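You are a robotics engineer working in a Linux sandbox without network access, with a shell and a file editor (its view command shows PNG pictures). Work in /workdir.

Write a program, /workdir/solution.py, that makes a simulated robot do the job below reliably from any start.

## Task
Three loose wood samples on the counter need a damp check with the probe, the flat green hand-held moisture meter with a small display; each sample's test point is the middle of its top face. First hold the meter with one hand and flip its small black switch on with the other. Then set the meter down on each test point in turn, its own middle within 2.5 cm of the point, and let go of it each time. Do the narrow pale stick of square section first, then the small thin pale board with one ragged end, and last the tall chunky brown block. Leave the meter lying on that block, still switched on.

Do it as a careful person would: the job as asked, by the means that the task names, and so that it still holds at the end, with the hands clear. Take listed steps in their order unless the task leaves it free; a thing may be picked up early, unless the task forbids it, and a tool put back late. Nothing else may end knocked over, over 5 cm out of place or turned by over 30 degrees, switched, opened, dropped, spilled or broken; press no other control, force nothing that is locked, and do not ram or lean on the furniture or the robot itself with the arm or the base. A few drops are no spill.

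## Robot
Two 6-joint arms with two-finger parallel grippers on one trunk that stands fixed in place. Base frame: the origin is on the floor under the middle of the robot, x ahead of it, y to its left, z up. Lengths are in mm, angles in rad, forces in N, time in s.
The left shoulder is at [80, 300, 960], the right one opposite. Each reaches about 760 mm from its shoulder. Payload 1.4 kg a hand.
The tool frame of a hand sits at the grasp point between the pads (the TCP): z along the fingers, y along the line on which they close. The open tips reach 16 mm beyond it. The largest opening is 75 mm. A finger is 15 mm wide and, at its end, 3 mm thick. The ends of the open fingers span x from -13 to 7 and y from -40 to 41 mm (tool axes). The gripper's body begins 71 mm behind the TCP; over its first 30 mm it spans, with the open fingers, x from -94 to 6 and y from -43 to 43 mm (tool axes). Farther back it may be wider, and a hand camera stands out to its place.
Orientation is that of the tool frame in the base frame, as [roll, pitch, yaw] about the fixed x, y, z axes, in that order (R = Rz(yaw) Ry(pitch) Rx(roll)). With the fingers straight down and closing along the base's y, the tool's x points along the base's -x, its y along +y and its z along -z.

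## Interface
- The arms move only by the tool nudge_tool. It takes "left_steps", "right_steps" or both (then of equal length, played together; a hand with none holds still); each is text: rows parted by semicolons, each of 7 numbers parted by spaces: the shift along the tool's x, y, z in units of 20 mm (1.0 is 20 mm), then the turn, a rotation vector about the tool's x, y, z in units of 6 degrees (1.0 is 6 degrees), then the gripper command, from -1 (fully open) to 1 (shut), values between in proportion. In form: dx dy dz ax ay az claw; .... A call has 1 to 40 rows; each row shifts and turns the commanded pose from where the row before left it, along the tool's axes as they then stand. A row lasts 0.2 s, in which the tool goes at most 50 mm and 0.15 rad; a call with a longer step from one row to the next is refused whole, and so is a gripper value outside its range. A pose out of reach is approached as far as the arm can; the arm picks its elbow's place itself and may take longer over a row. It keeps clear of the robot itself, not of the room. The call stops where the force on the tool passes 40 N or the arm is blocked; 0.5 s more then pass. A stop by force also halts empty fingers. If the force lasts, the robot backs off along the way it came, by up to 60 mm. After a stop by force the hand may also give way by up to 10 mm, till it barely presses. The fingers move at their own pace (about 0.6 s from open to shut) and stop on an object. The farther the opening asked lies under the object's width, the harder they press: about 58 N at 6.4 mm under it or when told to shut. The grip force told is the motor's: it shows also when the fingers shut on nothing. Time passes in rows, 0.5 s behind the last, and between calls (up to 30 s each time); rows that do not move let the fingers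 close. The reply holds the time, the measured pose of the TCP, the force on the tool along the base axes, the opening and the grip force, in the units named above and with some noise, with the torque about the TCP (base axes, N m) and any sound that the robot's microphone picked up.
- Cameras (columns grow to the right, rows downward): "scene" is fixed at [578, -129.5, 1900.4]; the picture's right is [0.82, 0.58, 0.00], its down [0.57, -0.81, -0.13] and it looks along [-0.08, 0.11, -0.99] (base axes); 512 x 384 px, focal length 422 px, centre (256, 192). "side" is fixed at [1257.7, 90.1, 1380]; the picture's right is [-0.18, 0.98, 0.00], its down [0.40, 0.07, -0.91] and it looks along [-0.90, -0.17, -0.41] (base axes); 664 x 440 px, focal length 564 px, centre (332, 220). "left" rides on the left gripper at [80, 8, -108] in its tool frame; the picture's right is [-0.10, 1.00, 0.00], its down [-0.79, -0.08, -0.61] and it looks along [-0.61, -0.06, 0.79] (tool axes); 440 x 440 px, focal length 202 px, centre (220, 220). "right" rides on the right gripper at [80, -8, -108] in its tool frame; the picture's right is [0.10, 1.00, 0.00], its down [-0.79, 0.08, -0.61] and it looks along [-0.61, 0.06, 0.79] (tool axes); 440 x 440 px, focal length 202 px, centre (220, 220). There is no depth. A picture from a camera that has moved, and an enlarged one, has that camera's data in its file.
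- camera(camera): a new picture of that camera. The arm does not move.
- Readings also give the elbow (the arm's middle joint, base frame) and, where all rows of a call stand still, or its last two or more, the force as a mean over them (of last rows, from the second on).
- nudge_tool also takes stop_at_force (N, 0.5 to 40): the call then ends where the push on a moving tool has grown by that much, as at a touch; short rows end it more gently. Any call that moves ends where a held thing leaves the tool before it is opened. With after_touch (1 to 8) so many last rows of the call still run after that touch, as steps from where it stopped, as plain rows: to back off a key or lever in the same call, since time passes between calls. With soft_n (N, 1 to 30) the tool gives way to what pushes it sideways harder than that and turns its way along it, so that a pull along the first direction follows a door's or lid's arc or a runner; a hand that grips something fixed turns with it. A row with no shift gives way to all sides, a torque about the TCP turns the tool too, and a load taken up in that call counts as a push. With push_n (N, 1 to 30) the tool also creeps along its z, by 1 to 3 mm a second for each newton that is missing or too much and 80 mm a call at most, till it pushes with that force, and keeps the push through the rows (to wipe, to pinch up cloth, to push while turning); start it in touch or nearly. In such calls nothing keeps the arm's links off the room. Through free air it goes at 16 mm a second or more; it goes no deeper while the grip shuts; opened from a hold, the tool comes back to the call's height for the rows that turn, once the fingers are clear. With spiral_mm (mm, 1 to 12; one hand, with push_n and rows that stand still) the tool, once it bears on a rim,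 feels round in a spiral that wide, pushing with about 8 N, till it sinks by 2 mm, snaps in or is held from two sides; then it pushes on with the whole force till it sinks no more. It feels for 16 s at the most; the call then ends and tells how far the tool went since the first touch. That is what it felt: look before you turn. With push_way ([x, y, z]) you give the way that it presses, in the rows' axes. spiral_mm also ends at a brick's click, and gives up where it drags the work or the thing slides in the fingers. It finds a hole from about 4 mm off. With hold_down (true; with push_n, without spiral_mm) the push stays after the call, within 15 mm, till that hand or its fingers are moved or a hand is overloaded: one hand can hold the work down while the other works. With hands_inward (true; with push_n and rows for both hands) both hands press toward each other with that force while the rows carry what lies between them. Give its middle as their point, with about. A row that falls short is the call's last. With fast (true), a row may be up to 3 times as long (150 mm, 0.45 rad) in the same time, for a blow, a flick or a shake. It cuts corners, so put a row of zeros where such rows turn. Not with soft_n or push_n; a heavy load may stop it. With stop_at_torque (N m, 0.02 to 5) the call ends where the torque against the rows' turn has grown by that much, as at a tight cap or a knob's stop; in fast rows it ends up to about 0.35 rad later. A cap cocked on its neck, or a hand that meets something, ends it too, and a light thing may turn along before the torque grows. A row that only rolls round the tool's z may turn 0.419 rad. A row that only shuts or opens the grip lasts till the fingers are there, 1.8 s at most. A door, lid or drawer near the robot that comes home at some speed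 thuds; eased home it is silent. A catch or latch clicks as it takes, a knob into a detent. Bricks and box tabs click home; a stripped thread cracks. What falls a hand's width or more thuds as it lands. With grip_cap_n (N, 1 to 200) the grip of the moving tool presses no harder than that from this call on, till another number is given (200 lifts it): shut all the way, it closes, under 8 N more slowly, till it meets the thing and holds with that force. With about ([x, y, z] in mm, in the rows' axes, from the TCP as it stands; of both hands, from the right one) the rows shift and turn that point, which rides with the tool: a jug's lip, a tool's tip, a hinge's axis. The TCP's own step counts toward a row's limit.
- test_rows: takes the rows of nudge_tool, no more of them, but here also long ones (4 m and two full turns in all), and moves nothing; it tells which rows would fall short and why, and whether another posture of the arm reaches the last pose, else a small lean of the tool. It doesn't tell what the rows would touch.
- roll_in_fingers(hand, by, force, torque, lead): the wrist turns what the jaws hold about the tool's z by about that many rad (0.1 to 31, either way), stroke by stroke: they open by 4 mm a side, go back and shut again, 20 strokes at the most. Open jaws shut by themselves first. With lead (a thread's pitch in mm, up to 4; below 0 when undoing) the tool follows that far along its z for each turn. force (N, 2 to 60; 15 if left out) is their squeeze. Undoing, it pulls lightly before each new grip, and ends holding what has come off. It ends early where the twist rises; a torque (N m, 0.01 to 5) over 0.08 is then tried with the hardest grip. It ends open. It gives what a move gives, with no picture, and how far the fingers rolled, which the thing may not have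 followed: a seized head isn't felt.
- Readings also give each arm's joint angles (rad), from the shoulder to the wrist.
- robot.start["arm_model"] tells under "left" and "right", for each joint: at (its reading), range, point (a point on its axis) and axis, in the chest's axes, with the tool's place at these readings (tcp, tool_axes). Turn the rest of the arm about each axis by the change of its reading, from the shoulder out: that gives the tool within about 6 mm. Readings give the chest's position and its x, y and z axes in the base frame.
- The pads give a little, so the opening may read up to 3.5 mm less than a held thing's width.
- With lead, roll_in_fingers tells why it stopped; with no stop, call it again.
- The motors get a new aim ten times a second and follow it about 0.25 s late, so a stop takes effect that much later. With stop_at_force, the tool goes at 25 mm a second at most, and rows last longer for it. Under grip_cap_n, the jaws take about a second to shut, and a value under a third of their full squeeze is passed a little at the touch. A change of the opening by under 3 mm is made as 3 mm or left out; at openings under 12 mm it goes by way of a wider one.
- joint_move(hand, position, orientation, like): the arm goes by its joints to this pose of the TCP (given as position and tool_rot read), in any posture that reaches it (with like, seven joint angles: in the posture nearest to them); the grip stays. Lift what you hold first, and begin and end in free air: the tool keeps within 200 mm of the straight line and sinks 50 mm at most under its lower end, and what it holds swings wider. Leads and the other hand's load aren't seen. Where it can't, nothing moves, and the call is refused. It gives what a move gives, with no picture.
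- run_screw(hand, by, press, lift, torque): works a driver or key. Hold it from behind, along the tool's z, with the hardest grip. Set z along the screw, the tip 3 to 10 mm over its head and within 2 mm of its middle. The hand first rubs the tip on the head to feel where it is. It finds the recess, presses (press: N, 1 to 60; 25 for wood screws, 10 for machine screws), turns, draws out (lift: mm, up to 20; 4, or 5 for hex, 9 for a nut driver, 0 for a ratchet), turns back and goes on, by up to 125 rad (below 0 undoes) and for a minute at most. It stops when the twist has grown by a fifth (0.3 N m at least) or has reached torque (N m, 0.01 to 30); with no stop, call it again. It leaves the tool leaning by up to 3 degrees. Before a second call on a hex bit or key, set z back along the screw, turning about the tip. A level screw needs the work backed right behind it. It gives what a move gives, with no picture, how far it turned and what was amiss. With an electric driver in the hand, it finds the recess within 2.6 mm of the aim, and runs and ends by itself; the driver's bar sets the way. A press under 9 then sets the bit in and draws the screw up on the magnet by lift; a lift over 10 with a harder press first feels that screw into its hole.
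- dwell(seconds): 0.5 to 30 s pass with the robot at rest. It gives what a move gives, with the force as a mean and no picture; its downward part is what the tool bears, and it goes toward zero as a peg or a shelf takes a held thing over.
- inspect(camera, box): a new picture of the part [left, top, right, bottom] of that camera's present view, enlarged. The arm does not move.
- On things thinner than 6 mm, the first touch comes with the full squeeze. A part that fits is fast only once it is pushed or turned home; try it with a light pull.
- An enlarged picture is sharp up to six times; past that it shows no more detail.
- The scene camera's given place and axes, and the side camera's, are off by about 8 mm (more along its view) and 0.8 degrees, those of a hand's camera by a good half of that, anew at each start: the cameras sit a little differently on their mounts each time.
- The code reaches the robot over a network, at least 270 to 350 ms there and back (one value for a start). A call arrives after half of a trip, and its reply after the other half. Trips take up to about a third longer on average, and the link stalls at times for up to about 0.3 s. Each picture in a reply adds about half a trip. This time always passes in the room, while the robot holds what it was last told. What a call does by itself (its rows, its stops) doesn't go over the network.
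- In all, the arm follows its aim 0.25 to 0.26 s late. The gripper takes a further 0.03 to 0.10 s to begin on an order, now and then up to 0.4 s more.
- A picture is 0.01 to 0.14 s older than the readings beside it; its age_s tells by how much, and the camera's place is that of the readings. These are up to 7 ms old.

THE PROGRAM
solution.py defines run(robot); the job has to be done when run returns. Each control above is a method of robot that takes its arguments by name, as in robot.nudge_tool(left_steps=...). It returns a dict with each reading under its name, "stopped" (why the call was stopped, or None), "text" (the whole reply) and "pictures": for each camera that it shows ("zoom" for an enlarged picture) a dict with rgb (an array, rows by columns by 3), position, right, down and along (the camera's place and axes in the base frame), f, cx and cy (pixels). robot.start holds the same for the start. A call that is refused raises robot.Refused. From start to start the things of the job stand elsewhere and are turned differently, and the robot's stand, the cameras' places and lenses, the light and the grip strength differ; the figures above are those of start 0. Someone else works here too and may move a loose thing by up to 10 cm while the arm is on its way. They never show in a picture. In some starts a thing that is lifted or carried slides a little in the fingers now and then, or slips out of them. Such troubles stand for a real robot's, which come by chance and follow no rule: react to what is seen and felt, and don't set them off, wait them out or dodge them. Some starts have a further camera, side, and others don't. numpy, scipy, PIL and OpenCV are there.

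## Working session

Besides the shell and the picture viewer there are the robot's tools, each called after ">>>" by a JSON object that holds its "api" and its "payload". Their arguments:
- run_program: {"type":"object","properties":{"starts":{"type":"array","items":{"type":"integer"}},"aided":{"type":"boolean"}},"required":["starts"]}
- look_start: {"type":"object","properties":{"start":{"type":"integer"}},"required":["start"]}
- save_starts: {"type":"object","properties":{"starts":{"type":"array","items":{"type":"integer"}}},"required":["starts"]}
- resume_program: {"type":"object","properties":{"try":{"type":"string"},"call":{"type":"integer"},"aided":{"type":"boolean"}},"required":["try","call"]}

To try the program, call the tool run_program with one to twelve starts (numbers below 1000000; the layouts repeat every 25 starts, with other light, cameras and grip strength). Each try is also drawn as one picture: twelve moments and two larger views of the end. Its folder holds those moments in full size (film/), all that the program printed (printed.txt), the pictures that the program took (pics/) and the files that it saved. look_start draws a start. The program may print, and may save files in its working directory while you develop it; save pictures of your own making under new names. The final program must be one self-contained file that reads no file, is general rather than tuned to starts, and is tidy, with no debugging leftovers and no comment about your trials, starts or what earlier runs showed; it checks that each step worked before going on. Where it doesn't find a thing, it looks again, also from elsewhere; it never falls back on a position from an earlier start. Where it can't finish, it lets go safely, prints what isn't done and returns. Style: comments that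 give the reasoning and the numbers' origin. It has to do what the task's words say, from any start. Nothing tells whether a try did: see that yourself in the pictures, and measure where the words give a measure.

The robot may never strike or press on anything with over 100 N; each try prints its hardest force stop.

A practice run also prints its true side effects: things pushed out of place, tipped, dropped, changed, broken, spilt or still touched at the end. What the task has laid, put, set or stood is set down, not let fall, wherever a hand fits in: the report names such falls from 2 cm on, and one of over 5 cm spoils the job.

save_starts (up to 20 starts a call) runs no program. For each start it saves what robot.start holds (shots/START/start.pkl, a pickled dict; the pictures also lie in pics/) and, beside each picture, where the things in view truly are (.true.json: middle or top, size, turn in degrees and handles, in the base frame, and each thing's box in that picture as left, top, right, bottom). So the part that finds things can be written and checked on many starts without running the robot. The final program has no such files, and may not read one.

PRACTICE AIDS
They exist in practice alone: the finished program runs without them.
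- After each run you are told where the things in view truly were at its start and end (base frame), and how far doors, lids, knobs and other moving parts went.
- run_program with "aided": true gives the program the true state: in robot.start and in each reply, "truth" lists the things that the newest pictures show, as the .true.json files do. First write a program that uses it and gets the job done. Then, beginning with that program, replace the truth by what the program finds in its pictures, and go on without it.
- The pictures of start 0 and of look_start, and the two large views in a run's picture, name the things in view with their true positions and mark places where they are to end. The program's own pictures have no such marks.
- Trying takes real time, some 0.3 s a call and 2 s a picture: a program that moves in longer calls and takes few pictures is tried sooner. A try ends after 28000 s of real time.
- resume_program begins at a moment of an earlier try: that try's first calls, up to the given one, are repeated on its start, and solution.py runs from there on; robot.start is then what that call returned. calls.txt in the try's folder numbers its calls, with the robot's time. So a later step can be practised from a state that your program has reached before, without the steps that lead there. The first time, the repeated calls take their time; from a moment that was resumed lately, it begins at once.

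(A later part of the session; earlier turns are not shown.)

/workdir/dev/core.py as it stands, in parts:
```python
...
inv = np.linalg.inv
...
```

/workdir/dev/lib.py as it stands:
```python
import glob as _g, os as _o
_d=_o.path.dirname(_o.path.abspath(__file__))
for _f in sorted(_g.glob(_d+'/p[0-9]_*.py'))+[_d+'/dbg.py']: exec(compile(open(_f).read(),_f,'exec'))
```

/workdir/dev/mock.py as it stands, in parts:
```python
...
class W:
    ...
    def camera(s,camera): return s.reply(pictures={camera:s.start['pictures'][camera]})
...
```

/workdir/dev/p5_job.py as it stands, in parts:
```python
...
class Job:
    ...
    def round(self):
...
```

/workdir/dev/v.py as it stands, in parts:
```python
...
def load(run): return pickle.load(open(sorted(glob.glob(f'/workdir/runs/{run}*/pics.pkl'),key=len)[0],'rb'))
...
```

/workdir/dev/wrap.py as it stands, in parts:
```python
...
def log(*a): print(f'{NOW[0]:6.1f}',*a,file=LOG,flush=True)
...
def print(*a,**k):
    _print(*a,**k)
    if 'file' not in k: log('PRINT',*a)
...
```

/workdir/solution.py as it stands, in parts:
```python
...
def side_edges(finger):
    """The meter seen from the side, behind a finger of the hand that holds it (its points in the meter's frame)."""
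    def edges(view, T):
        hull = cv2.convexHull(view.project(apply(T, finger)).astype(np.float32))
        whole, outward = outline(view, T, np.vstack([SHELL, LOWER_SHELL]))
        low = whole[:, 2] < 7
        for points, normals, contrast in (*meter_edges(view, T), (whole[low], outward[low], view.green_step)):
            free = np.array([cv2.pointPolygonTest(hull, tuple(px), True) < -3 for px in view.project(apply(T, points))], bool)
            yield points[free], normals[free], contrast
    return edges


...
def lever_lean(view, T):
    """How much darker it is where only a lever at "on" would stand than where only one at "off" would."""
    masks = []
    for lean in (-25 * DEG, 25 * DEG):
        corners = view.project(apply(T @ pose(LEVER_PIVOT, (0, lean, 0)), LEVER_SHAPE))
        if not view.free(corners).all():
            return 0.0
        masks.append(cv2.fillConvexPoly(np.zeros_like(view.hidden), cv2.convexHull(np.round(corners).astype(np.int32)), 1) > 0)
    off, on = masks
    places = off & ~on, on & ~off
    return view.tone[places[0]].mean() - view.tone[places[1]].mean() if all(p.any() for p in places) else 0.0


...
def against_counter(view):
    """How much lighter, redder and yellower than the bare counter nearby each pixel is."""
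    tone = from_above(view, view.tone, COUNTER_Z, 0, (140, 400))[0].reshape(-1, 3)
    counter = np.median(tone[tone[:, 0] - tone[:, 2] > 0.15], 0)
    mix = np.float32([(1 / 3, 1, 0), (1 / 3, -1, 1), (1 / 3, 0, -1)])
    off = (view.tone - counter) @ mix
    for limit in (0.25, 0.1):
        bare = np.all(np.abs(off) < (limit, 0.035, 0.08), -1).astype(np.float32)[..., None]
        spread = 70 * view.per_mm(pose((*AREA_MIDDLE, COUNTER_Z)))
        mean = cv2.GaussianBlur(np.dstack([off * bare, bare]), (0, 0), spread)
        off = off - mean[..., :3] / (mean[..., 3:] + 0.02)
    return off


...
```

```bash
cd /workdir/dev; mkdir -p old/pre_comment; cp p[1-5]_*.py old/pre_comment/; python3 - <<'EOF'
import pickle,json
d=pickle.load(open('/workdir/shots/0/start.pkl','rb'))
m=d['arm_model']['left']
print(json.dumps(m)[:1800])
for t in json.load(open('/workdir/shots/0/pics/000_scene.true.json'))['things']: print({k:v for k,v in t.items() if k!='box'})
EOF
cat mock.py | head -120
```

```text
{"at": [0.00541, 0.46181, 0.0, 1.61617, 1.06901, 1.57586, -0.00454], "range": [[-2.58309, 3.01942], [-1.53589, 2.05949], [0.0, 0.0], [0.03491, 3.05433], [-1.53589, 1.53589], [0.03491, 3.10669], [-2.05949, 2.05949]], "point": [[60.0, 300.0, -40.9], [80.0, 299.9, 0.0], [80.0, 299.9, 0.0], [197.6, 299.2, 236.3], [440.9, 297.9, 169.8], [480.0, 297.7, 95.5], [440.3, 298.1, 60.5]], "axis": [[0.0, 0.0, -1.0], [0.0054, 1.0, 0.0], [0.0, 0.0, 0.0], [0.0054, 1.0, 0.0], [0.0054, 1.0, 0.0], [1.0, -0.0054, -0.0056], [0.0055, -0.0051, 1.0]], "slides": [false, false, false, false, false, false, false], "tcp": [395.6, 299.2, -70.3], "tool_axes": [[-0.9999, 0.0099, 0.0056], [0.0099, 0.9999, 0.0051], [-0.0055, 0.0051, -1.0]]}
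{'name': 'moisture meter', 'centre': [593.0, 59.0, 912.0], 'size': [54.0, 145.0, 24.0], 'yaw': -90.0, 'tilt': 0, 'foot_top_z': [900.0, 924.0]}
{'name': 'meter switch', 'centre': [548.0, 59.0, 929.0], 'handles': [[547.0, 59.0, 933.0]], 'moves': 'turns', 'axis': [0.0, 1.0, 0.0], 'pivot': [551.0, 59.0, 923.0], 'now': -0.0, 'shut_open': [0.0, 50.0]}
{'name': 'pale offcut', 'centre': [672.0, 178.0, 919.0], 'size': [140.0, 38.0, 38.0], 'yaw': -179.0, 'tilt': 0, 'foot_top_z': [900.0, 938.0]}
{'name': 'rough trim block', 'centre': [600.0, -45.0, 909.0], 'size': [120.0, 60.0, 19.0], 'yaw': -87.0, 'tilt': 0, 'foot_top_z': [900.0, 919.0]}
{'name': 'oak block', 'centre': [628.0, -276.0, 940.0], 'size': [100.0, 51.0, 80.0], 'yaw': 92.0, 'tilt': 0, 'foot_top_z': [900.0, 980.0]}
{'name': 'left bar drawer', 'centre': [723.0, 280.0, 760.0], 'handles': [[500.0, 280.0, 780.0]], 'moves': 'slides', 'axis': [-1.0, 0.0, 0.0], 'now': 0.0, 'shut_open': [0.0, 360.0]}
{'name': 'middle bar drawer', 'centre': [723.0, -224.0, 760.0], 'handles': [[500.0, -224.0, 780.0]], 'moves': 'slides', 'axis': [-1.0, 0.0, 0.0], 'now': 0.0, 'shut_open': [0.0, 360.0]}
{'name': 'pen switch', 'centre': [780.0, 173.0, 924.0], 'handles': [[780.0, 174.0, 927.0]], 'moves': 'turns', 'axis': [1.0, 0.0, 0.0], 'pivot': [780.0, 170.0, 919.0], 'now': -0.0, 'shut_open': [0.0, 50.0]}
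{'name': 'voltage pen', 'centre': [781.0, 118.0, 910.0], 'size': [145.0, 24.0, 20.0], 'yaw': -90.0, 'tilt': 0, 'foot_top_z': [900.0, 920.0]}
{'name': 'staple gun', 'centre': [807.0, -173.0, 912.0], 'size': [176.0, 85.0, 24.0], 'yaw': -90.0, 'tilt': 0, 'foot_top_z': [900.0, 924.0], 'handles': [[827.0, -200.0, 912.0]]}
# offline smoke test: ideal arm, oracle perception with injected faults
import sys, traceback, json, lib
from lib import *
class Refused(Exception): pass
class W:
    Refused=Refused
    def __init__(s,n,seed,p):
        s.rng=np.random.default_rng(seed); s.p=p
        s.start=pickle.load(open(f'/workdir/shots/{n}/start.pkl','rb'))
        tr=json.load(open(glob.glob(f'/workdir/shots/{n}/pics/*scene.true.json')[0])); tr=tr if isinstance(tr,list) else tr['things']
        s.c=Counter(); s.c.samples={k:true_pose(tr,k) for k in SIZE}; s.M=true_pose(tr,'meter'); s.on=False; s.held=None; s.events=[]; s.calls=0; s.presses=0
        s.T={}; s.cmd={}; s.w={h:75 for h in HANDS}
        for h in HANDS:
            T=pose(s.start[h+'_position']); T[:3,:3]=Rotation.from_euler('xyz',s.start[h+'_tool_rot']).as_matrix(); s.T[h]=T; s.cmd[h]=T
    def ch(s,k): return s.rng.random()<k*s.p
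    def reply(s,**k):
        r=dict(stopped=None,pictures={}); r.update(k)
        for h in HANDS:
            r[h+'_position']=s.T[h][:3,3]; r[h+'_tool_rot']=Rotation.from_matrix(s.T[h][:3,:3]).as_euler('xyz'); r[h+'_gripper_width']=s.w[h]
        return r
    def dwell(s,seconds): return s.reply()
    def camera(s,camera): return s.reply(pictures={camera:s.start['pictures'][camera]})
    def inspect(s,camera,box): return s.reply(pictures={'zoom':s.start['pictures'][camera]})
    def drop(s,spread):
        s.M=s.c.resting(s.M@flat(*s.rng.normal(0,spread,2),0,s.rng.normal(0,spread/100))); s.held=None
    def nudge_tool(s,**k):
        s.calls+=1; extra={}
        if s.ch(.002): raise Refused('x')
        for key,txt in k.items():
            if not key.endswith('_steps'): continue
            h=key[:-6]; rows=[list(map(float,r.split())) for r in txt.split(';')]; assert len(rows)<=40
            for r in rows:
                assert np.linalg.norm(r[:3])<=2.5 and np.linalg.norm(r[3:6])*6*DEG<=.15 and abs(r[6])<=1, r
                s.cmd[h]=s.cmd[h]@pose(np.array(r[:3])*20,np.array(r[3:6])*6*DEG); T=s.cmd[h]
                if slack(h,T)<-3: extra[h+' hand out of reach']=1; s.events.append('reach'); s.cmd[h]=s.T[h]; break
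                q=joints_for(h,T)[0]; T=tool_at(h,np.clip(joints_for(h,s.T[h])[0],q-LAG,q+LAG))
                if s.held and s.held[0]==h:
                    M=T@s.held[1]; P=apply(M,UNDERSIDE); g=np.full(len(P),900.)
                    for n,top in s.c.samples.items(): g[np.all(abs(apply(inv(top),P)[:,:2])<np.array(SIZE[n][:2])/2,1)]=top[2,3]
                    up=max((g-P[:,2]).max(),0); T=shifted(T,(0,0,up)); s.M=T@s.held[1]
                s.T[h]=T
                w=75*(1-r[6])/2
                if s.held and s.held[0]==h:
                    if w>55:
                        z=s.M[2,3]; s.drop(0); s.w[h]=w
                        n=min(SIZE,key=lambda n:np.linalg.norm((s.c.samples[n]-s.M)[:2,3])); d=np.linalg.norm((s.c.samples[n]-s.M)[:2,3])
                        s.events.append(f"{n if d<25 else 'counter'}"+(f'(fell {z-s.M[2,3]:.0f})' if z-s.M[2,3]>8 else ''))
                elif w<50 and s.w[h]>55 and np.all(abs(apply(inv(s.M),[T[:3,3]])[0]-(0,0,15))<(65,12,15)): s.held=(h,inv(T)@s.M); s.w[h]=51
                else: s.w[h]=w
            if s.held and s.held[0]==h and s.ch(.01):
                s.drop(25); s.w[h]=0; s.events.append('SLIP'); return s.reply(stopped='the held thing left the tool')
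        if len([x for x in k if x.endswith('_steps')])==2 and s.held and not s.on and s.rng.random()<.25: s.on=True; extra['heard']='click'; s.events.append('on')
        if s.ch(.004):
            n=s.rng.choice(list(SIZE)); T=shifted(s.c.samples[n],(*s.rng.uniform(-60,60,2),0))
            if box_gap(apply(s.M,METER_POINTS)*(1,1,0)+(0,0,900),T,SIZE[n]).min()>20 and box_gap(apply(s.M,UNDERSIDE),s.c.samples[n],SIZE[n]).min()>5 and s.c.gaps(apply(T,box_corners(SIZE[n])),n)>30: s.c.samples[n]=T; s.events.append('moved '+n)
        if s.ch(.002): s.cmd=dict(s.T); return s.reply(stopped='force')
        return s.reply(**extra)
def mlocate(view,guess,edges,span,doubt,**k):
    if edges is lib.finger_edges: return guess,(.3 if w.ch(.3) else .9)
    if (edges is lib.meter_edges or 'side_edges' in edges.__qualname__): T=w.M
    else: T=w.c.samples[[n for n in SIZE for c in edges.__closure__ if np.shape(c.cell_contents)==(3,) and np.allclose(c.cell_contents+1,SIZE[n])][0]]
    if w.ch(.02) or np.linalg.norm((T-guess)[:2,3])>span+15 or ((edges is lib.meter_edges or 'side_edges' in edges.__qualname__) and T[:3,0]@guess[:3,0]<0): return guess,.25
    return T,.85
lib.locate=mlocate
lib.greenest=lambda v: None if w.ch(.1) else flat(*w.M[:3,3],yaw_of(w.M)+np.pi*(w.rng.random()<.5))
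lib.box_candidates=lambda v,n: [] if w.ch(.1) else [(1,w.c.samples[n])]
lib.shows_digits=lambda v,T: w.on and not w.ch(.2)
lib.lever_lean=lambda v,T: w.on-.5
lib.shown=lambda *a: np.array([1.])
_map=Counter.map_free_room
def mfr(c,whole):
    if not hasattr(w,'maps'): _map(c,whole); w.maps=c.from_edge,c.from_clutter
    c.from_edge,c.from_clutter=w.maps
Counter.map_free_room=mfr
lib.print=lambda *a: w.events.append('['+' '.join(map(str,a)).replace('Setback: ','')[:int(sys.argv[4]) if len(sys.argv)>4 else 18]+']')
for n in range(int(sys.argv[1]),int(sys.argv[2])):
    w=W(n%25,n,float(sys.argv[3])); t=time.time()
    try: lib.run(w)
    except Exception: print(traceback.format_exc()[-700:])
    print(n,w.calls,f'{time.time()-t:.0f}s',' '.join(w.events),flush=True)
if len(sys.argv)>5: print(six(w.M), {k:six(v) for k,v in w.c.samples.items()}, w.held)
```

```bash
cd /workdir/dev; cat > p1_geometry.py <<'EOF'
"""Switch the moisture meter on with two hands, then lay it on the stick, the board and the block in turn.

The job runs in rounds: look at the counter with the hands out of the way, pick the meter up, flip the switch if it
is still off, set the meter down and let go. A sample counts as tested only once the next look shows the meter lying
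on its middle, so a meter that slips or a thing that is moved merely costs another round. Where the present grip or
hand cannot serve the next step, the round ends on the bare counter instead, and the next one takes a new grip.

Things are found by fitting the edges of their shapes to the pictures. The scene camera sets the common frame. The
hands truly lie millimetres and degrees from where they are read, so each hand corrects its own pose whenever its
camera sees a thing that the scene camera has placed.

Lengths are in mm, angles in rad and forces in N. A pose is a 4 x 4 matrix, in the base frame unless said otherwise.
"""
import cv2
import numpy as np
from numpy.linalg import inv, norm
from scipy.linalg import eigvalsh
from scipy.ndimage import maximum_filter, uniform_filter1d
from scipy.optimize import linprog
from scipy.spatial.transform import Rotation

DEG = np.pi / 180
HANDS = ("left", "right")
COUNTER_Z = 900.0  # height of the counter's top


# ---------------------------------------------------------------- poses
def pose(place=(0, 0, 0), turn=(0, 0, 0)):
    """Pose from a place and a rotation vector."""
    T = np.eye(4)
    T[:3, :3] = Rotation.from_rotvec(np.array(turn, float)).as_matrix()
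    T[:3, 3] = place
    return T


def flat(x, y, z, yaw):
    """Pose of a thing that lies level."""
    return pose((x, y, z), (0, 0, yaw))


def tilted(tilt):
    """Orientation of a tool whose fingers point down and, by `tilt`, ahead."""
    return pose(turn=(0, np.pi - tilt, 0))


def shifted(T, by):
    return pose(by) @ T


def apply(T, points):
    """Carry points by a pose, or by each of a stack of poses."""
    return np.asarray(points, float) @ np.swapaxes(T[..., :3, :3], -1, -2) + T[..., None, :3, 3]


def rotvec(T):
    return Rotation.from_matrix(T[:3, :3]).as_rotvec()


def angle(T):
    return norm(rotvec(T))


def yaw_of(T):
    return np.arctan2(T[1, 0], T[0, 0])


def block_points(xs, ys, zs):
    return np.array([(x, y, z) for x in xs for y in ys for z in zs], float)


# ---------------------------------------------------------------- kinematics
# The arm as robot.start["arm_model"] gives it: a swing about the upright, three pitch joints in one plane (shoulder,
# elbow, wrist), a sideways joint and a roll. That solves in closed form, so thousands of poses can be tested at once.
BASE = {"left": np.array([60.0, 300.0, 960.0]), "right": np.array([60.0, -300.0, 960.0])}
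SHOULDER, UPPER, FORE, WRIST = 20.0, 264.0, 252.2, 74.1  # from each joint's axis to the next
FORE_BEND = 0.2404  # the forearm is cranked by this much
WRIST_IN_TOOL = np.array([-44.0, 0.0, -166.2])
JOINT_MIN = np.array([-2.5, -1.536, 0.035, -1.536, -1.536, -2.06])
JOINT_MAX = np.array([2.5, 2.059, 3.054, 1.536, 1.536, 2.06])


def joints_for(hand, T):
    """Joint angles for a tool pose (or a stack of them), and the span that upper arm and forearm must bridge."""
    R = T[..., :3, :3]
    w = T[..., :3, 3] + R @ WRIST_IN_TOOL - BASE[hand]
    swing = np.arctan2(w[..., 1], w[..., 0])
    out = np.stack([np.cos(swing), np.sin(swing), 0 * swing], -1)
    side = np.stack([-np.sin(swing), np.cos(swing), 0 * swing], -1)
    z = R[..., 2]
    pitch = np.arctan2((z * out).sum(-1), z[..., 2]) % (2 * np.pi)
    pitch = np.where(pitch > 1.6 * np.pi, pitch - 2 * np.pi, pitch)
    wave = np.arcsin(np.clip((z * side).sum(-1), -1, 1))
    under = np.cos(pitch)[..., None] * out - np.sin(pitch)[..., None] * np.array([0, 0, 1.0])
    roll = np.arctan2(-(R[..., 1] * under).sum(-1), (R[..., 0] * under).sum(-1))
    r = np.hypot(w[..., 0], w[..., 1]) - SHOULDER - WRIST * np.sin(pitch)
    h = w[..., 2] - WRIST * np.cos(pitch)
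    span = np.hypot(r, h)
    bend = np.arccos(np.clip((span ** 2 - UPPER ** 2 - FORE ** 2) / (2 * UPPER * FORE), -1, 1))
    lean = np.arctan2(r, h) - np.arctan2(FORE * np.sin(bend), UPPER + FORE * np.cos(bend))
    elbow = bend + FORE_BEND
    return np.stack([swing, lean, elbow, pitch - lean - elbow, wave, roll], -1), span


def tool_at(hand, q):
    """Tool pose for these joint angles."""
    swing, lean, elbow, nod, wave, roll = q
    T = (pose(BASE[hand], (0, 0, swing)) @ pose((SHOULDER, 0, 0), (0, lean, 0))
         @ pose((0, 0, UPPER), (0, elbow, 0))
         @ pose((-FORE * np.sin(FORE_BEND), 0, FORE * np.cos(FORE_BEND)), (0, nod, 0))
         @ pose((0, 0, WRIST), (-wave, 0, 0)) @ pose(turn=(0, 0, roll)))
    return T @ pose(-WRIST_IN_TOOL)


def slack(hand, T):
    """Reach to spare at a tool pose, in mm; 0.01 rad to a joint's stop counts as 1 mm.

    With less than about 7 mm the elbow is all but straight, and small errors in the joints throw the hand far off.
    """
    q, span = joints_for(hand, T)
    room = np.minimum(q - JOINT_MIN, JOINT_MAX - q).min(-1)
    return np.minimum(UPPER + FORE - span, 100 * room)
EOF
cat > p2_vision.py <<'EOF'


# ---------------------------------------------------------------- shapes
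# The meter's frame sits on its underside, x toward the pins and z up. Its measures are taken from close pictures:
# a green case 130 long and 24 high, 52 wide in front and tapering to the rear, with a black seam round its waist.
def meter_ring(inset, z):
    """The case's rounded outline at height z, drawn in by `inset`."""
    rear = [(-61 + (11 - inset) * np.cos(a), 10.3 + (11 - inset) * np.sin(a), z) for a in np.linspace(np.pi, 1.65, 6)]
    front = [(49 + (9 - inset) * np.cos(a), 17 + (9 - inset) * np.sin(a), z) for a in np.linspace(np.pi / 2, 0, 6)]
    half = np.array(rear + [(-6, 26 - inset, z)] + front)
    return np.vstack([half, half[::-1] * (1, -1, 1)])


SHELL = np.vstack([meter_ring(*ring) for ring in ((0, 13.5), (0, 19), (0.7, 21.5), (2.5, 23.3), (5, 24))])
LOWER_SHELL = meter_ring(0, 4.5)  # where the green below the seam ends, seen from the side
DISPLAY = np.array([(5.5, -19, 24.5), (31.7, -19, 24.5), (31.7, 19, 24.5), (5.5, 19, 24.5)])
# The switch is a lever that leans 25 degrees to the rear when off and as far toward the display when on.
LEVER_PIVOT, LEVER_SHAPE, LEVER_LEAN = (-42, 0, 23), block_points((-3, 3), (-4, 4), (1, 14)), 25 * DEG
# The tip of an open finger as the hand's own camera sees it, in the tool's frame.
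FINGER_OUTLINE = np.array([(-32.3, 38, -20), (-19.3, 38, 1), (-10.2, 38, 11.3), (-6, 38, 16), (5.7, 38, 16),
                           (4.7, 41.5, 15.5), (5.5, 43.5, 0), (6, 46.2, -20)])
# Length, width and height of the samples. A sample's frame is the middle of its top face: its test point.
SIZE = {"stick": (140.0, 38.0, 38.0), "board": (120.0, 60.0, 19.0), "block": (100.0, 51.0, 80.0)}


def box_corners(size, grow=0.0):
    """A sample's four top corners, then its four bottom ones."""
    x, y = size[0] / 2 + grow, size[1] / 2 + grow
    return np.array([(a * x, b * y, z) for z in (0, -size[2]) for a, b in ((1, 1), (-1, 1), (-1, -1), (1, -1))])


# ---------------------------------------------------------------- pictures
def values_at(image, pixels, outside=None):
    uv = np.asarray(pixels, np.float32)
    border = dict(borderMode=cv2.BORDER_REPLICATE) if outside is None else dict(borderValue=(outside,) * 4)
    values = cv2.remap(image, uv.reshape(-1, uv.shape[-2], 2), None, cv2.INTER_LINEAR, **border)
    return values.reshape(uv.shape[:-1] + image.shape[2:])


class View:
    """A picture with its camera's pose T, and a mask of the parts that something known hides.

    Brightness and colour cast vary, so only ratios are used: `tone` is the logarithm of the colours, and `green`
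    tells by what share green exceeds both red and blue. The ..._step methods rate an edge between pixels outside and
    inside a shape; a clear edge of the right kind gives about 1.
    """

    def __init__(self, picture, T=None):
        self.rgb = picture["rgb"]
        self.f, self.centre = picture["f"], np.array([picture["cx"], picture["cy"]]) - 0.5
        self.T = T
        if T is None:
            axes = np.array([picture[key] for key in ("right", "down", "along")]).T
            self.T = pose(picture["position"], Rotation.from_matrix(axes).as_rotvec())
        soft = cv2.GaussianBlur(self.rgb.astype(np.float32), (0, 0), 1.0)
        r, g, b = cv2.split(soft)
        # The added 20 and 30 grey levels keep the grain in dark parts from counting as contrast.
        self.tone = np.log(soft + 20)
        self.green = (g - np.maximum(r, b)) / (g + 30)
        self.hidden = np.zeros(g.shape, np.uint8)

    def local(self, points):
        return (np.asarray(points, float) - self.T[:3, 3]) @ self.T[:3, :3]

    def project(self, points):
        c = self.local(points)
        return self.centre + self.f * c[..., :2] / np.maximum(c[..., 2:], 5.0)

    def on_plane(self, pixels, z):
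        """Where the lines of sight through these pixels meet the level plane at height z."""
        d = (np.asarray(pixels, float) - self.centre) / self.f
        rays = np.concatenate([d, np.ones_like(d[..., :1])], -1) @ self.T[:3, :3].T
        return self.T[:3, 3] + rays * (z - self.T[2, 3]) / rays[..., 2:]

    def per_mm(self, T):
        """Pixels to the millimetre at a pose's distance."""
        return self.f / max(self.local(T[:3, 3])[2], 50)

    def hide(self, points, margin=0):
        """Mask what lies behind the hull of these points, and `margin` mm around it."""
        ring = cv2.convexHull(np.round(self.project(points)).astype(np.int32))
        cv2.fillConvexPoly(self.hidden, ring, 255)
        cv2.polylines(self.hidden, [ring], True, 255, 1 + int(2 * margin * self.per_mm(pose(np.mean(points, 0)))))

    def free(self, pixels):
        return values_at(self.hidden, pixels, 255) == 0

    def green_step(self, outer, inner):
        # The case is at least a tenth greener than grey. Wood is less green than grey, so the outer side is held to
        # a third of the inner one, or the edge between wood and a black finger would pass for the case's.
        low, high = (np.clip(values_at(self.green, px), -0.03, 0.10) for px in (outer, inner))
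        return (high - np.maximum(low, -high / 3)) / 0.10

    def bright_step(self, outer, inner):
        # 0.7 in tone is a factor of two in brightness.
        return (values_at(self.tone, inner) - values_at(self.tone, outer)).mean(-1) / 0.7

    def dark_step(self, outer, inner):
        # In the red channel the fingers are dark against both wood and floor.
        return (values_at(self.tone, outer) - values_at(self.tone, inner))[..., 0] / 0.7

    def faint_step(self, outer, inner):
        # Pale wood on a pale counter may differ either way and by little: a step of 14 % counts half. Averaging
        # along the edge quiets the grain.
        step = uniform_filter1d(values_at(self.tone, outer) - values_at(self.tone, inner), 3, axis=0)
        size = norm(step, axis=-1)
        return size / (size + 0.14)


# ---------------------------------------------------------------- edges of the shapes
# An `edges(view, T)` function yields, for each edge that shows when the shape stands at T: points on it (in the
# shape's frame), their outward normals in the picture, and the kind of step that is to be seen there.
def along(view, T, line, closed=False):
    """Points every 5 px along a line of a shape, with their normals in the picture."""
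    line = np.vstack([line, line[:1]]) if closed else line
    steps = np.diff(view.project(apply(T, line)), axis=0)
    length = norm(steps, axis=1) + 1e-6
    marks = np.r_[0, np.cumsum(np.minimum(length, 2000))]
    s = np.arange(2.5, marks[-1], 5)
    k = np.searchsorted(marks, s, "right") - 1
    share = (s - marks[k]) / np.diff(marks)[k]
    return line[k] + share[:, None] * np.diff(line, axis=0)[k], steps[k, ::-1] * (1, -1) / length[k, None]


def outline(view, T, vertices):
    order = cv2.convexHull(view.project(apply(T, vertices)).astype(np.float32), returnPoints=False)[:, 0]
    return along(view, T, vertices[order], closed=True)


def meter_edges(view, T):
    """The green case and the pale display, which tells front from rear."""
    yield (*outline(view, T, SHELL), view.green_step)
    # From less than 15 degrees above its plane (7 from the side) the display is a sliver behind its own frame.
    eye = apply(inv(T), [view.T[:3, 3]])[0] - DISPLAY.mean(0)
    if eye[2] > np.hypot(0.27 * eye[0], 0.12 * eye[1]):
        yield (*outline(view, T, DISPLAY), view.bright_step)


def side_edges(finger):
    """The meter seen from the side, behind a finger of the hand that holds it (its points in the meter's frame).

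    That finger's place in the picture is as unsure as the meter's, so its mask moves with the shape.
    """
    def edges(view, T):
        hull = cv2.convexHull(view.project(apply(T, finger)).astype(np.float32))
        whole, outward = outline(view, T, np.vstack([SHELL, LOWER_SHELL]))
        low = whole[:, 2] < 7
        for points, normals, contrast in (*meter_edges(view, T), (whole[low], outward[low], view.green_step)):
            pixels = view.project(apply(T, points))
            free = np.array([cv2.pointPolygonTest(hull, tuple(px), True) < -3 for px in pixels], bool)
            yield points[free], normals[free], contrast
    return edges


def finger_edges(view, T):
    yield (*along(view, T, FINGER_OUTLINE), view.dark_step)
    yield (*along(view, T, FINGER_OUTLINE[::-1] * (1, -1, 1)), view.dark_step)


def box_edges(size):
    """A sample's top edges, and the feet and uprights of the faces that are turned to the camera."""
    size = np.array(size) - 1  # the edges are slightly rounded
    corners = box_corners(size)

    def edges(view, T):
        eye = apply(inv(T), [view.T[:3, 3]])[0]
        faces = [eye[1] > size[1] / 2, eye[0] < -size[0] / 2, eye[1] < -size[1] / 2, eye[0] > size[0] / 2]
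        for i in range(4):
            j = (i + 1) % 4
            for a, b, seen in ((i, j, True), (i + 4, j + 4, faces[i]), (i, i + 4, faces[i] or faces[i - 1])):
                if seen:
                    yield (*along(view, T, corners[[a, b]]), view.faint_step)
    return edges


# ---------------------------------------------------------------- fitting shapes to pictures
def search(view, T, edges, span, count):
    """The `count` best poses that shifting the shape across the picture by up to `span` mm gives."""
    per_mm = view.per_mm(T)
    stride = max(1.5 * per_mm, 1.5)
    n = int(span * per_mm / stride)
    shifts = stride * np.mgrid[-n:n + 1, -n:n + 1].reshape(2, -1).T
    score = np.zeros(len(shifts))
    for points, normals, contrast in edges(view, T):
        if len(points):
            px, off = view.project(apply(T, points))[:, None] + shifts, stride * normals[:, None]
            # A hidden point scores as chance would, so that the mask neither draws nor repels the shape.
            score += np.where(view.free(px), np.clip(contrast(px + off, px - off), 0, 1), 0.25).sum(0)
    peaks = np.flatnonzero(score == maximum_filter(score.reshape(2 * n + 1, -1), 5).ravel())
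    return [shifted(T, view.T[:3, :2] @ shifts[k] / per_mm) for k in peaks[np.argsort(-score[peaks])[:count]]]


def find_steps(view, T, edges, reach):
    """For each visible edge point, the best step within `reach` px across the edge, and how strong it is."""
    found = []
    offsets = np.arange(-np.ceil(reach) - 2, np.ceil(reach) + 2.5)
    for points, normals, contrast in edges(view, T):
        px = view.project(apply(T, points))
        keep = view.free(px + 2 * normals) & view.free(px - 2 * normals) if len(px) else []
        if not np.any(keep):
            continue
        points, normals, px = points[keep], normals[keep], px[keep]
        across = px[:, None] + offsets[:, None] * normals[:, None]
        step = contrast(across + 1.25 * normals[:, None], across - 1.25 * normals[:, None])
        k = 2 + (step * np.exp(-0.5 * (offsets / reach) ** 2))[:, 2:-2].argmax(1)
        # The centroid of the five values round the peak places the step to a fraction of a pixel.
        near = np.maximum(np.take_along_axis(step, k[:, None] + np.arange(-2, 3), 1), 1e-3)
        offset = offsets[k] + near ** 4 @ np.arange(-2, 3) / (near ** 4).sum(1)
        found.append((points, normals, px + offset[:, None] * normals, np.clip(near[:, 2] / 0.5, 0, 1)))
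    return [np.concatenate(part) for part in zip(*found)]


def fit(view, T, edges, guess, doubt):
    """Pull the shape's edges onto the picture's by least squares, with a reach that narrows from 6 mm to 1 mm.

    `doubt` tells how far the pose may lie from `guess` along and about its own axes; it holds the ways that the
    picture leaves open.
    """
    per_mm = view.per_mm(T)
    prior = 1 / np.square(doubt)
    for reach in (6, 4, 3, 2, 1.5, 1):
        reach = max(reach * per_mm, 2.5)
        steps = find_steps(view, T, edges, reach)
        if not steps:
            return T
        points, normals, seen, strength = steps
        scale = max(reach / 3, 1.0)
        for _ in range(3):
            c = view.local(apply(T, points))
            miss = ((seen - view.project(apply(T, points))) * normals).sum(1)
            pull = view.f / c[:, 2:] * np.c_[normals, -(normals * c[:, :2]).sum(1) / c[:, 2]]
            pull = pull @ view.T[:3, :3].T @ T[:3, :3]
            J = np.c_[pull, np.cross(points, pull)]
            # Stray steps fade out; neighbours err alike, so eight points count as one measurement.
            weight = strength / (1 + (miss / scale) ** 2) ** 2 / (8 * scale ** 2)
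            off = inv(guess) @ T
            d = np.linalg.solve(J.T @ (J * weight[:, None]) + np.diag(prior),
                                J.T @ (weight * miss) - prior * np.r_[off[:3, 3], rotvec(off)])
            T = T @ pose(d[:3], d[3:])
    return T


def agreement(view, T, edges, all_round):
    """Share of the visible edge points whose strongest step nearby is the shape's own.

    Chance gives about 0.2 and a clear view of the right thing 0.7 to 0.9. With `all_round`, that part of the result
    is the share in the worst direction: a box that has slid along its long edges then fails for lack of its ends.
    """
    within = max(1.5, 0.7 * view.per_mm(T))
    steps = find_steps(view, T, edges, 5 * within)
    if not steps:
        return 0.0
    points, normals, seen, strength = steps
    miss = ((seen - view.project(apply(T, points))) * normals).sum(1)
    hits = strength * (np.abs(miss) < within)
    worst_way = eigvalsh(normals.T @ (normals * hits[:, None]), normals.T @ normals + 3 * np.eye(2))[0]
    return (1 - all_round) * hits.sum() / (len(hits) + 10) + all_round * worst_way


def best_of(fits):
    """Of several (pose, agreement) pairs, the one that agrees best."""
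    return max(fits, key=lambda found: found[1])


def locate(view, guess, edges, span, doubt, all_round=0.0):
    """Pose of a shape within `span` mm of the guess, and its agreement with the picture."""
    def fitted(start):
        T = fit(view, start, edges, guess, doubt)
        return T, agreement(view, T, edges, all_round)

    if not span:
        return fitted(guess)
    # The distance is unsure too, so the search also starts some percent nearer and farther, then again from its best.
    ray, best = guess[:3, 3] - view.T[:3, 3], (guess, 0.0)
    for scales, span, count in (((-0.06, 0, 0.06), span, 2), ((-0.07, -0.03, 0.03, 0.07), min(span, 12), 1)):
        starts = [T for k in scales for T in search(view, shifted(best[0], k * ray), edges, span, count)]
        best = best_of([best] + [fitted(T) for T in starts])
    return best


def locate_sample(view, guess, name, span, doubt):
    return locate(view, guess, box_edges(SIZE[name]), span, doubt, all_round=0.6)


def shown(view, T, edges):
    """For each edge of a shape, the share that is neither hidden nor outside the picture."""
    shares = [view.free(view.project(apply(T, points))).mean() for points, _, _ in edges(view, T) if len(points)]
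    return np.array(shares or [0])


def shows_digits(view, T):
    """Whether the display is lit: it is blank when off, and thin dark strokes cover two fifths of it when on."""
    x, y = np.mgrid[7.5:30:0.5, -17:17.1:0.5]
    px = view.project(apply(T, np.dstack([x, y, 0 * x + DISPLAY[0, 2]])))
    strokes = cv2.morphologyEx(values_at(view.tone, px).mean(-1), cv2.MORPH_BLACKHAT, np.ones((13, 13)))
    return view.free(px).mean() > 0.9 and (strokes[6:-6, 6:-6] > 0.2).mean() > 0.2


def lever_lean(view, T):
    """How much darker it is where only a lever at "on" would stand than where only one at "off" would."""
    masks = []
    for lean in (-LEVER_LEAN, LEVER_LEAN):
        corners = view.project(apply(T @ pose(LEVER_PIVOT, (0, lean, 0)), LEVER_SHAPE))
        if not view.free(corners).all():
            return 0.0
        hull = cv2.convexHull(np.round(corners).astype(np.int32))
        masks.append(cv2.fillConvexPoly(np.zeros_like(view.hidden), hull, 1) > 0)
    off, on = masks
    places = off & ~on, on & ~off
    return view.tone[places[0]].mean() - view.tone[places[1]].mean() if all(p.any() for p in places) else 0.0


# ---------------------------------------------------------------- the counter from above
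# The stretch of the counter that the arms can reach, with a margin; maps of it have cells of 2 mm.
AREA_MIDDLE, AREA_HALF, CELL = np.array([560.0, 30.0]), np.array([280.0, 520.0]), 2.0
MAP_SHAPE = (300, 560)


def map_frame(z, yaw, shape):
    """Pose of the first cell of a map that is centred on that stretch."""
    return flat(*AREA_MIDDLE, z, yaw) @ pose((-CELL * (shape[0] - 1) / 2, -CELL * (shape[1] - 1) / 2, 0))


def from_above(view, image, z, yaw, shape):
    """The picture as a map of the plane at height z, turned by yaw; also the map's frame."""
    frame = map_frame(z, yaw, shape)
    lens = np.array([[view.f, 0, view.centre[0]], [0, view.f, view.centre[1]], [0, 0, 1]])
    warp = lens @ (inv(view.T) @ frame)[:3, [0, 1, 3]] @ np.diag([CELL, CELL, 1])
    return cv2.warpPerspective(image, warp, shape, flags=cv2.INTER_LINEAR | cv2.WARP_INVERSE_MAP), frame


def largest_patch(mask):
    """Pixels of the largest connected patch, or None."""
    mask = cv2.morphologyEx(mask.astype(np.uint8), cv2.MORPH_OPEN, np.ones((3, 3)))
    count, labels, stats, _ = cv2.connectedComponentsWithStats(mask)
    return cv2.findNonZero((labels == 1 + stats[1:, 4].argmax()).astype(np.uint8)) if count > 1 else None


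def against_counter(view):
    """How much lighter, redder and yellower than the bare counter nearby each pixel is."""
    tone = from_above(view, view.tone, COUNTER_Z, 0, (140, 400))[0].reshape(-1, 3)
    counter = np.median(tone[tone[:, 0] - tone[:, 2] > 0.15], 0)  # wood is warm; the floor and the robot are not
    mix = np.float32([(1 / 3, 1, 0), (1 / 3, -1, 1), (1 / 3, 0, -1)])
    off = (view.tone - counter) @ mix
    # The light falls unevenly, so the counter's own colour is taken anew over some 70 mm round each pixel.
    for limit in (0.25, 0.1):
        bare = np.all(np.abs(off) < (limit, 0.035, 0.08), -1).astype(np.float32)[..., None]
        spread = 70 * view.per_mm(pose((*AREA_MIDDLE, COUNTER_Z)))
        mean = cv2.GaussianBlur(np.dstack([off * bare, bare]), (0, 0), spread)
        off = off - mean[..., :3] / (mean[..., 3:] + 0.02)
    return off


def box_candidates(view, name, count=3):
    """Likely poses of a sample: rectangles of its size and colour, at its top's height, with a step on each side."""
    light, red, yellow = cv2.split(against_counter(view))
    if name == "block":  # brown: some percent redder than the counter, but neither orange nor dark like the tools
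        like = np.clip((red - 0.015) / 0.04, 0, 1) * (red < 0.22) * np.clip((light + 0.4) / 0.2, 0, 1)
    else:  # pale: some percent lighter than the counter, and of its hue
        like = np.clip((light - 0.01) / 0.06, 0, 1) * (np.abs(red) < 0.07) * (np.abs(yellow) < 0.11)
    layers = np.dstack([light, 3 * red, yellow, like]).astype(np.float32)
    long, wide = (int(round(s / CELL)) for s in SIZE[name][:2])
    found = []
    for yaw in np.arange(0, np.pi, 5 * DEG):
        image, frame = from_above(view, layers, COUNTER_Z + SIZE[name][2], yaw, (560, 560))
        score = cv2.blur(image[..., 3], (long - 2, wide - 2)) ** 3
        for axis, window, half in ((0, (long * 4 // 5, 1), wide // 2), (1, (1, wide * 4 // 5), long // 2)):
            line = cv2.blur(image[..., :3], window)
            step = cv2.transform((np.roll(line, 1, axis) - np.roll(line, -1, axis)) ** 2, np.ones((1, 3))) ** 0.5
            step = cv2.dilate(step / (step + 0.04), np.ones((3, 3)))
            score *= np.roll(step, half, axis) * np.roll(step, -half, axis)
        rows, columns = np.nonzero((score == cv2.dilate(score, np.ones((15, 15)))) & (score > 0.005))
        found += [(score[r, c], frame @ pose((CELL * c, CELL * r, 0))) for r, c in zip(rows, columns)]
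    best = []
    for _, T in sorted(found, key=lambda f: -f[0]):
        if np.all(np.abs(T[:2, 3] - AREA_MIDDLE) < AREA_HALF) and all(norm((T - B)[:2, 3]) > 25 for B in best):
            best.append(T)
    return best[:count]


def greenest(view):
    """Middle and long axis of the greenest patch within reach, or None; nothing but the meter is green there."""
    # Its top lies 24 to 104 mm over the counter; any height between is near enough for a first guess.
    green, frame = from_above(view, np.maximum(view.green, 0), COUNTER_Z + 45, 0, MAP_SHAPE)
    _, peak, _, (column, row) = cv2.minMaxLoc(cv2.GaussianBlur(green, (0, 0), 20 / CELL))
    near = cv2.circle(np.zeros(green.shape, np.uint8), (column, row), int(110 / CELL), 1, -1)
    patch = largest_patch(near & (green > 0.6 * peak))
    if peak < 0.04 or patch is None:
        return None
    (column, row), sides, degrees = cv2.minAreaRect(patch)
    return frame @ flat(CELL * column, CELL * row, -22, (degrees + 90 * (sides[0] < sides[1])) * DEG)
EOF
awk 'length>120{print FILENAME": "FNR": "length}' p1_geometry.py p2_vision.py
```

```text
(no output)
```

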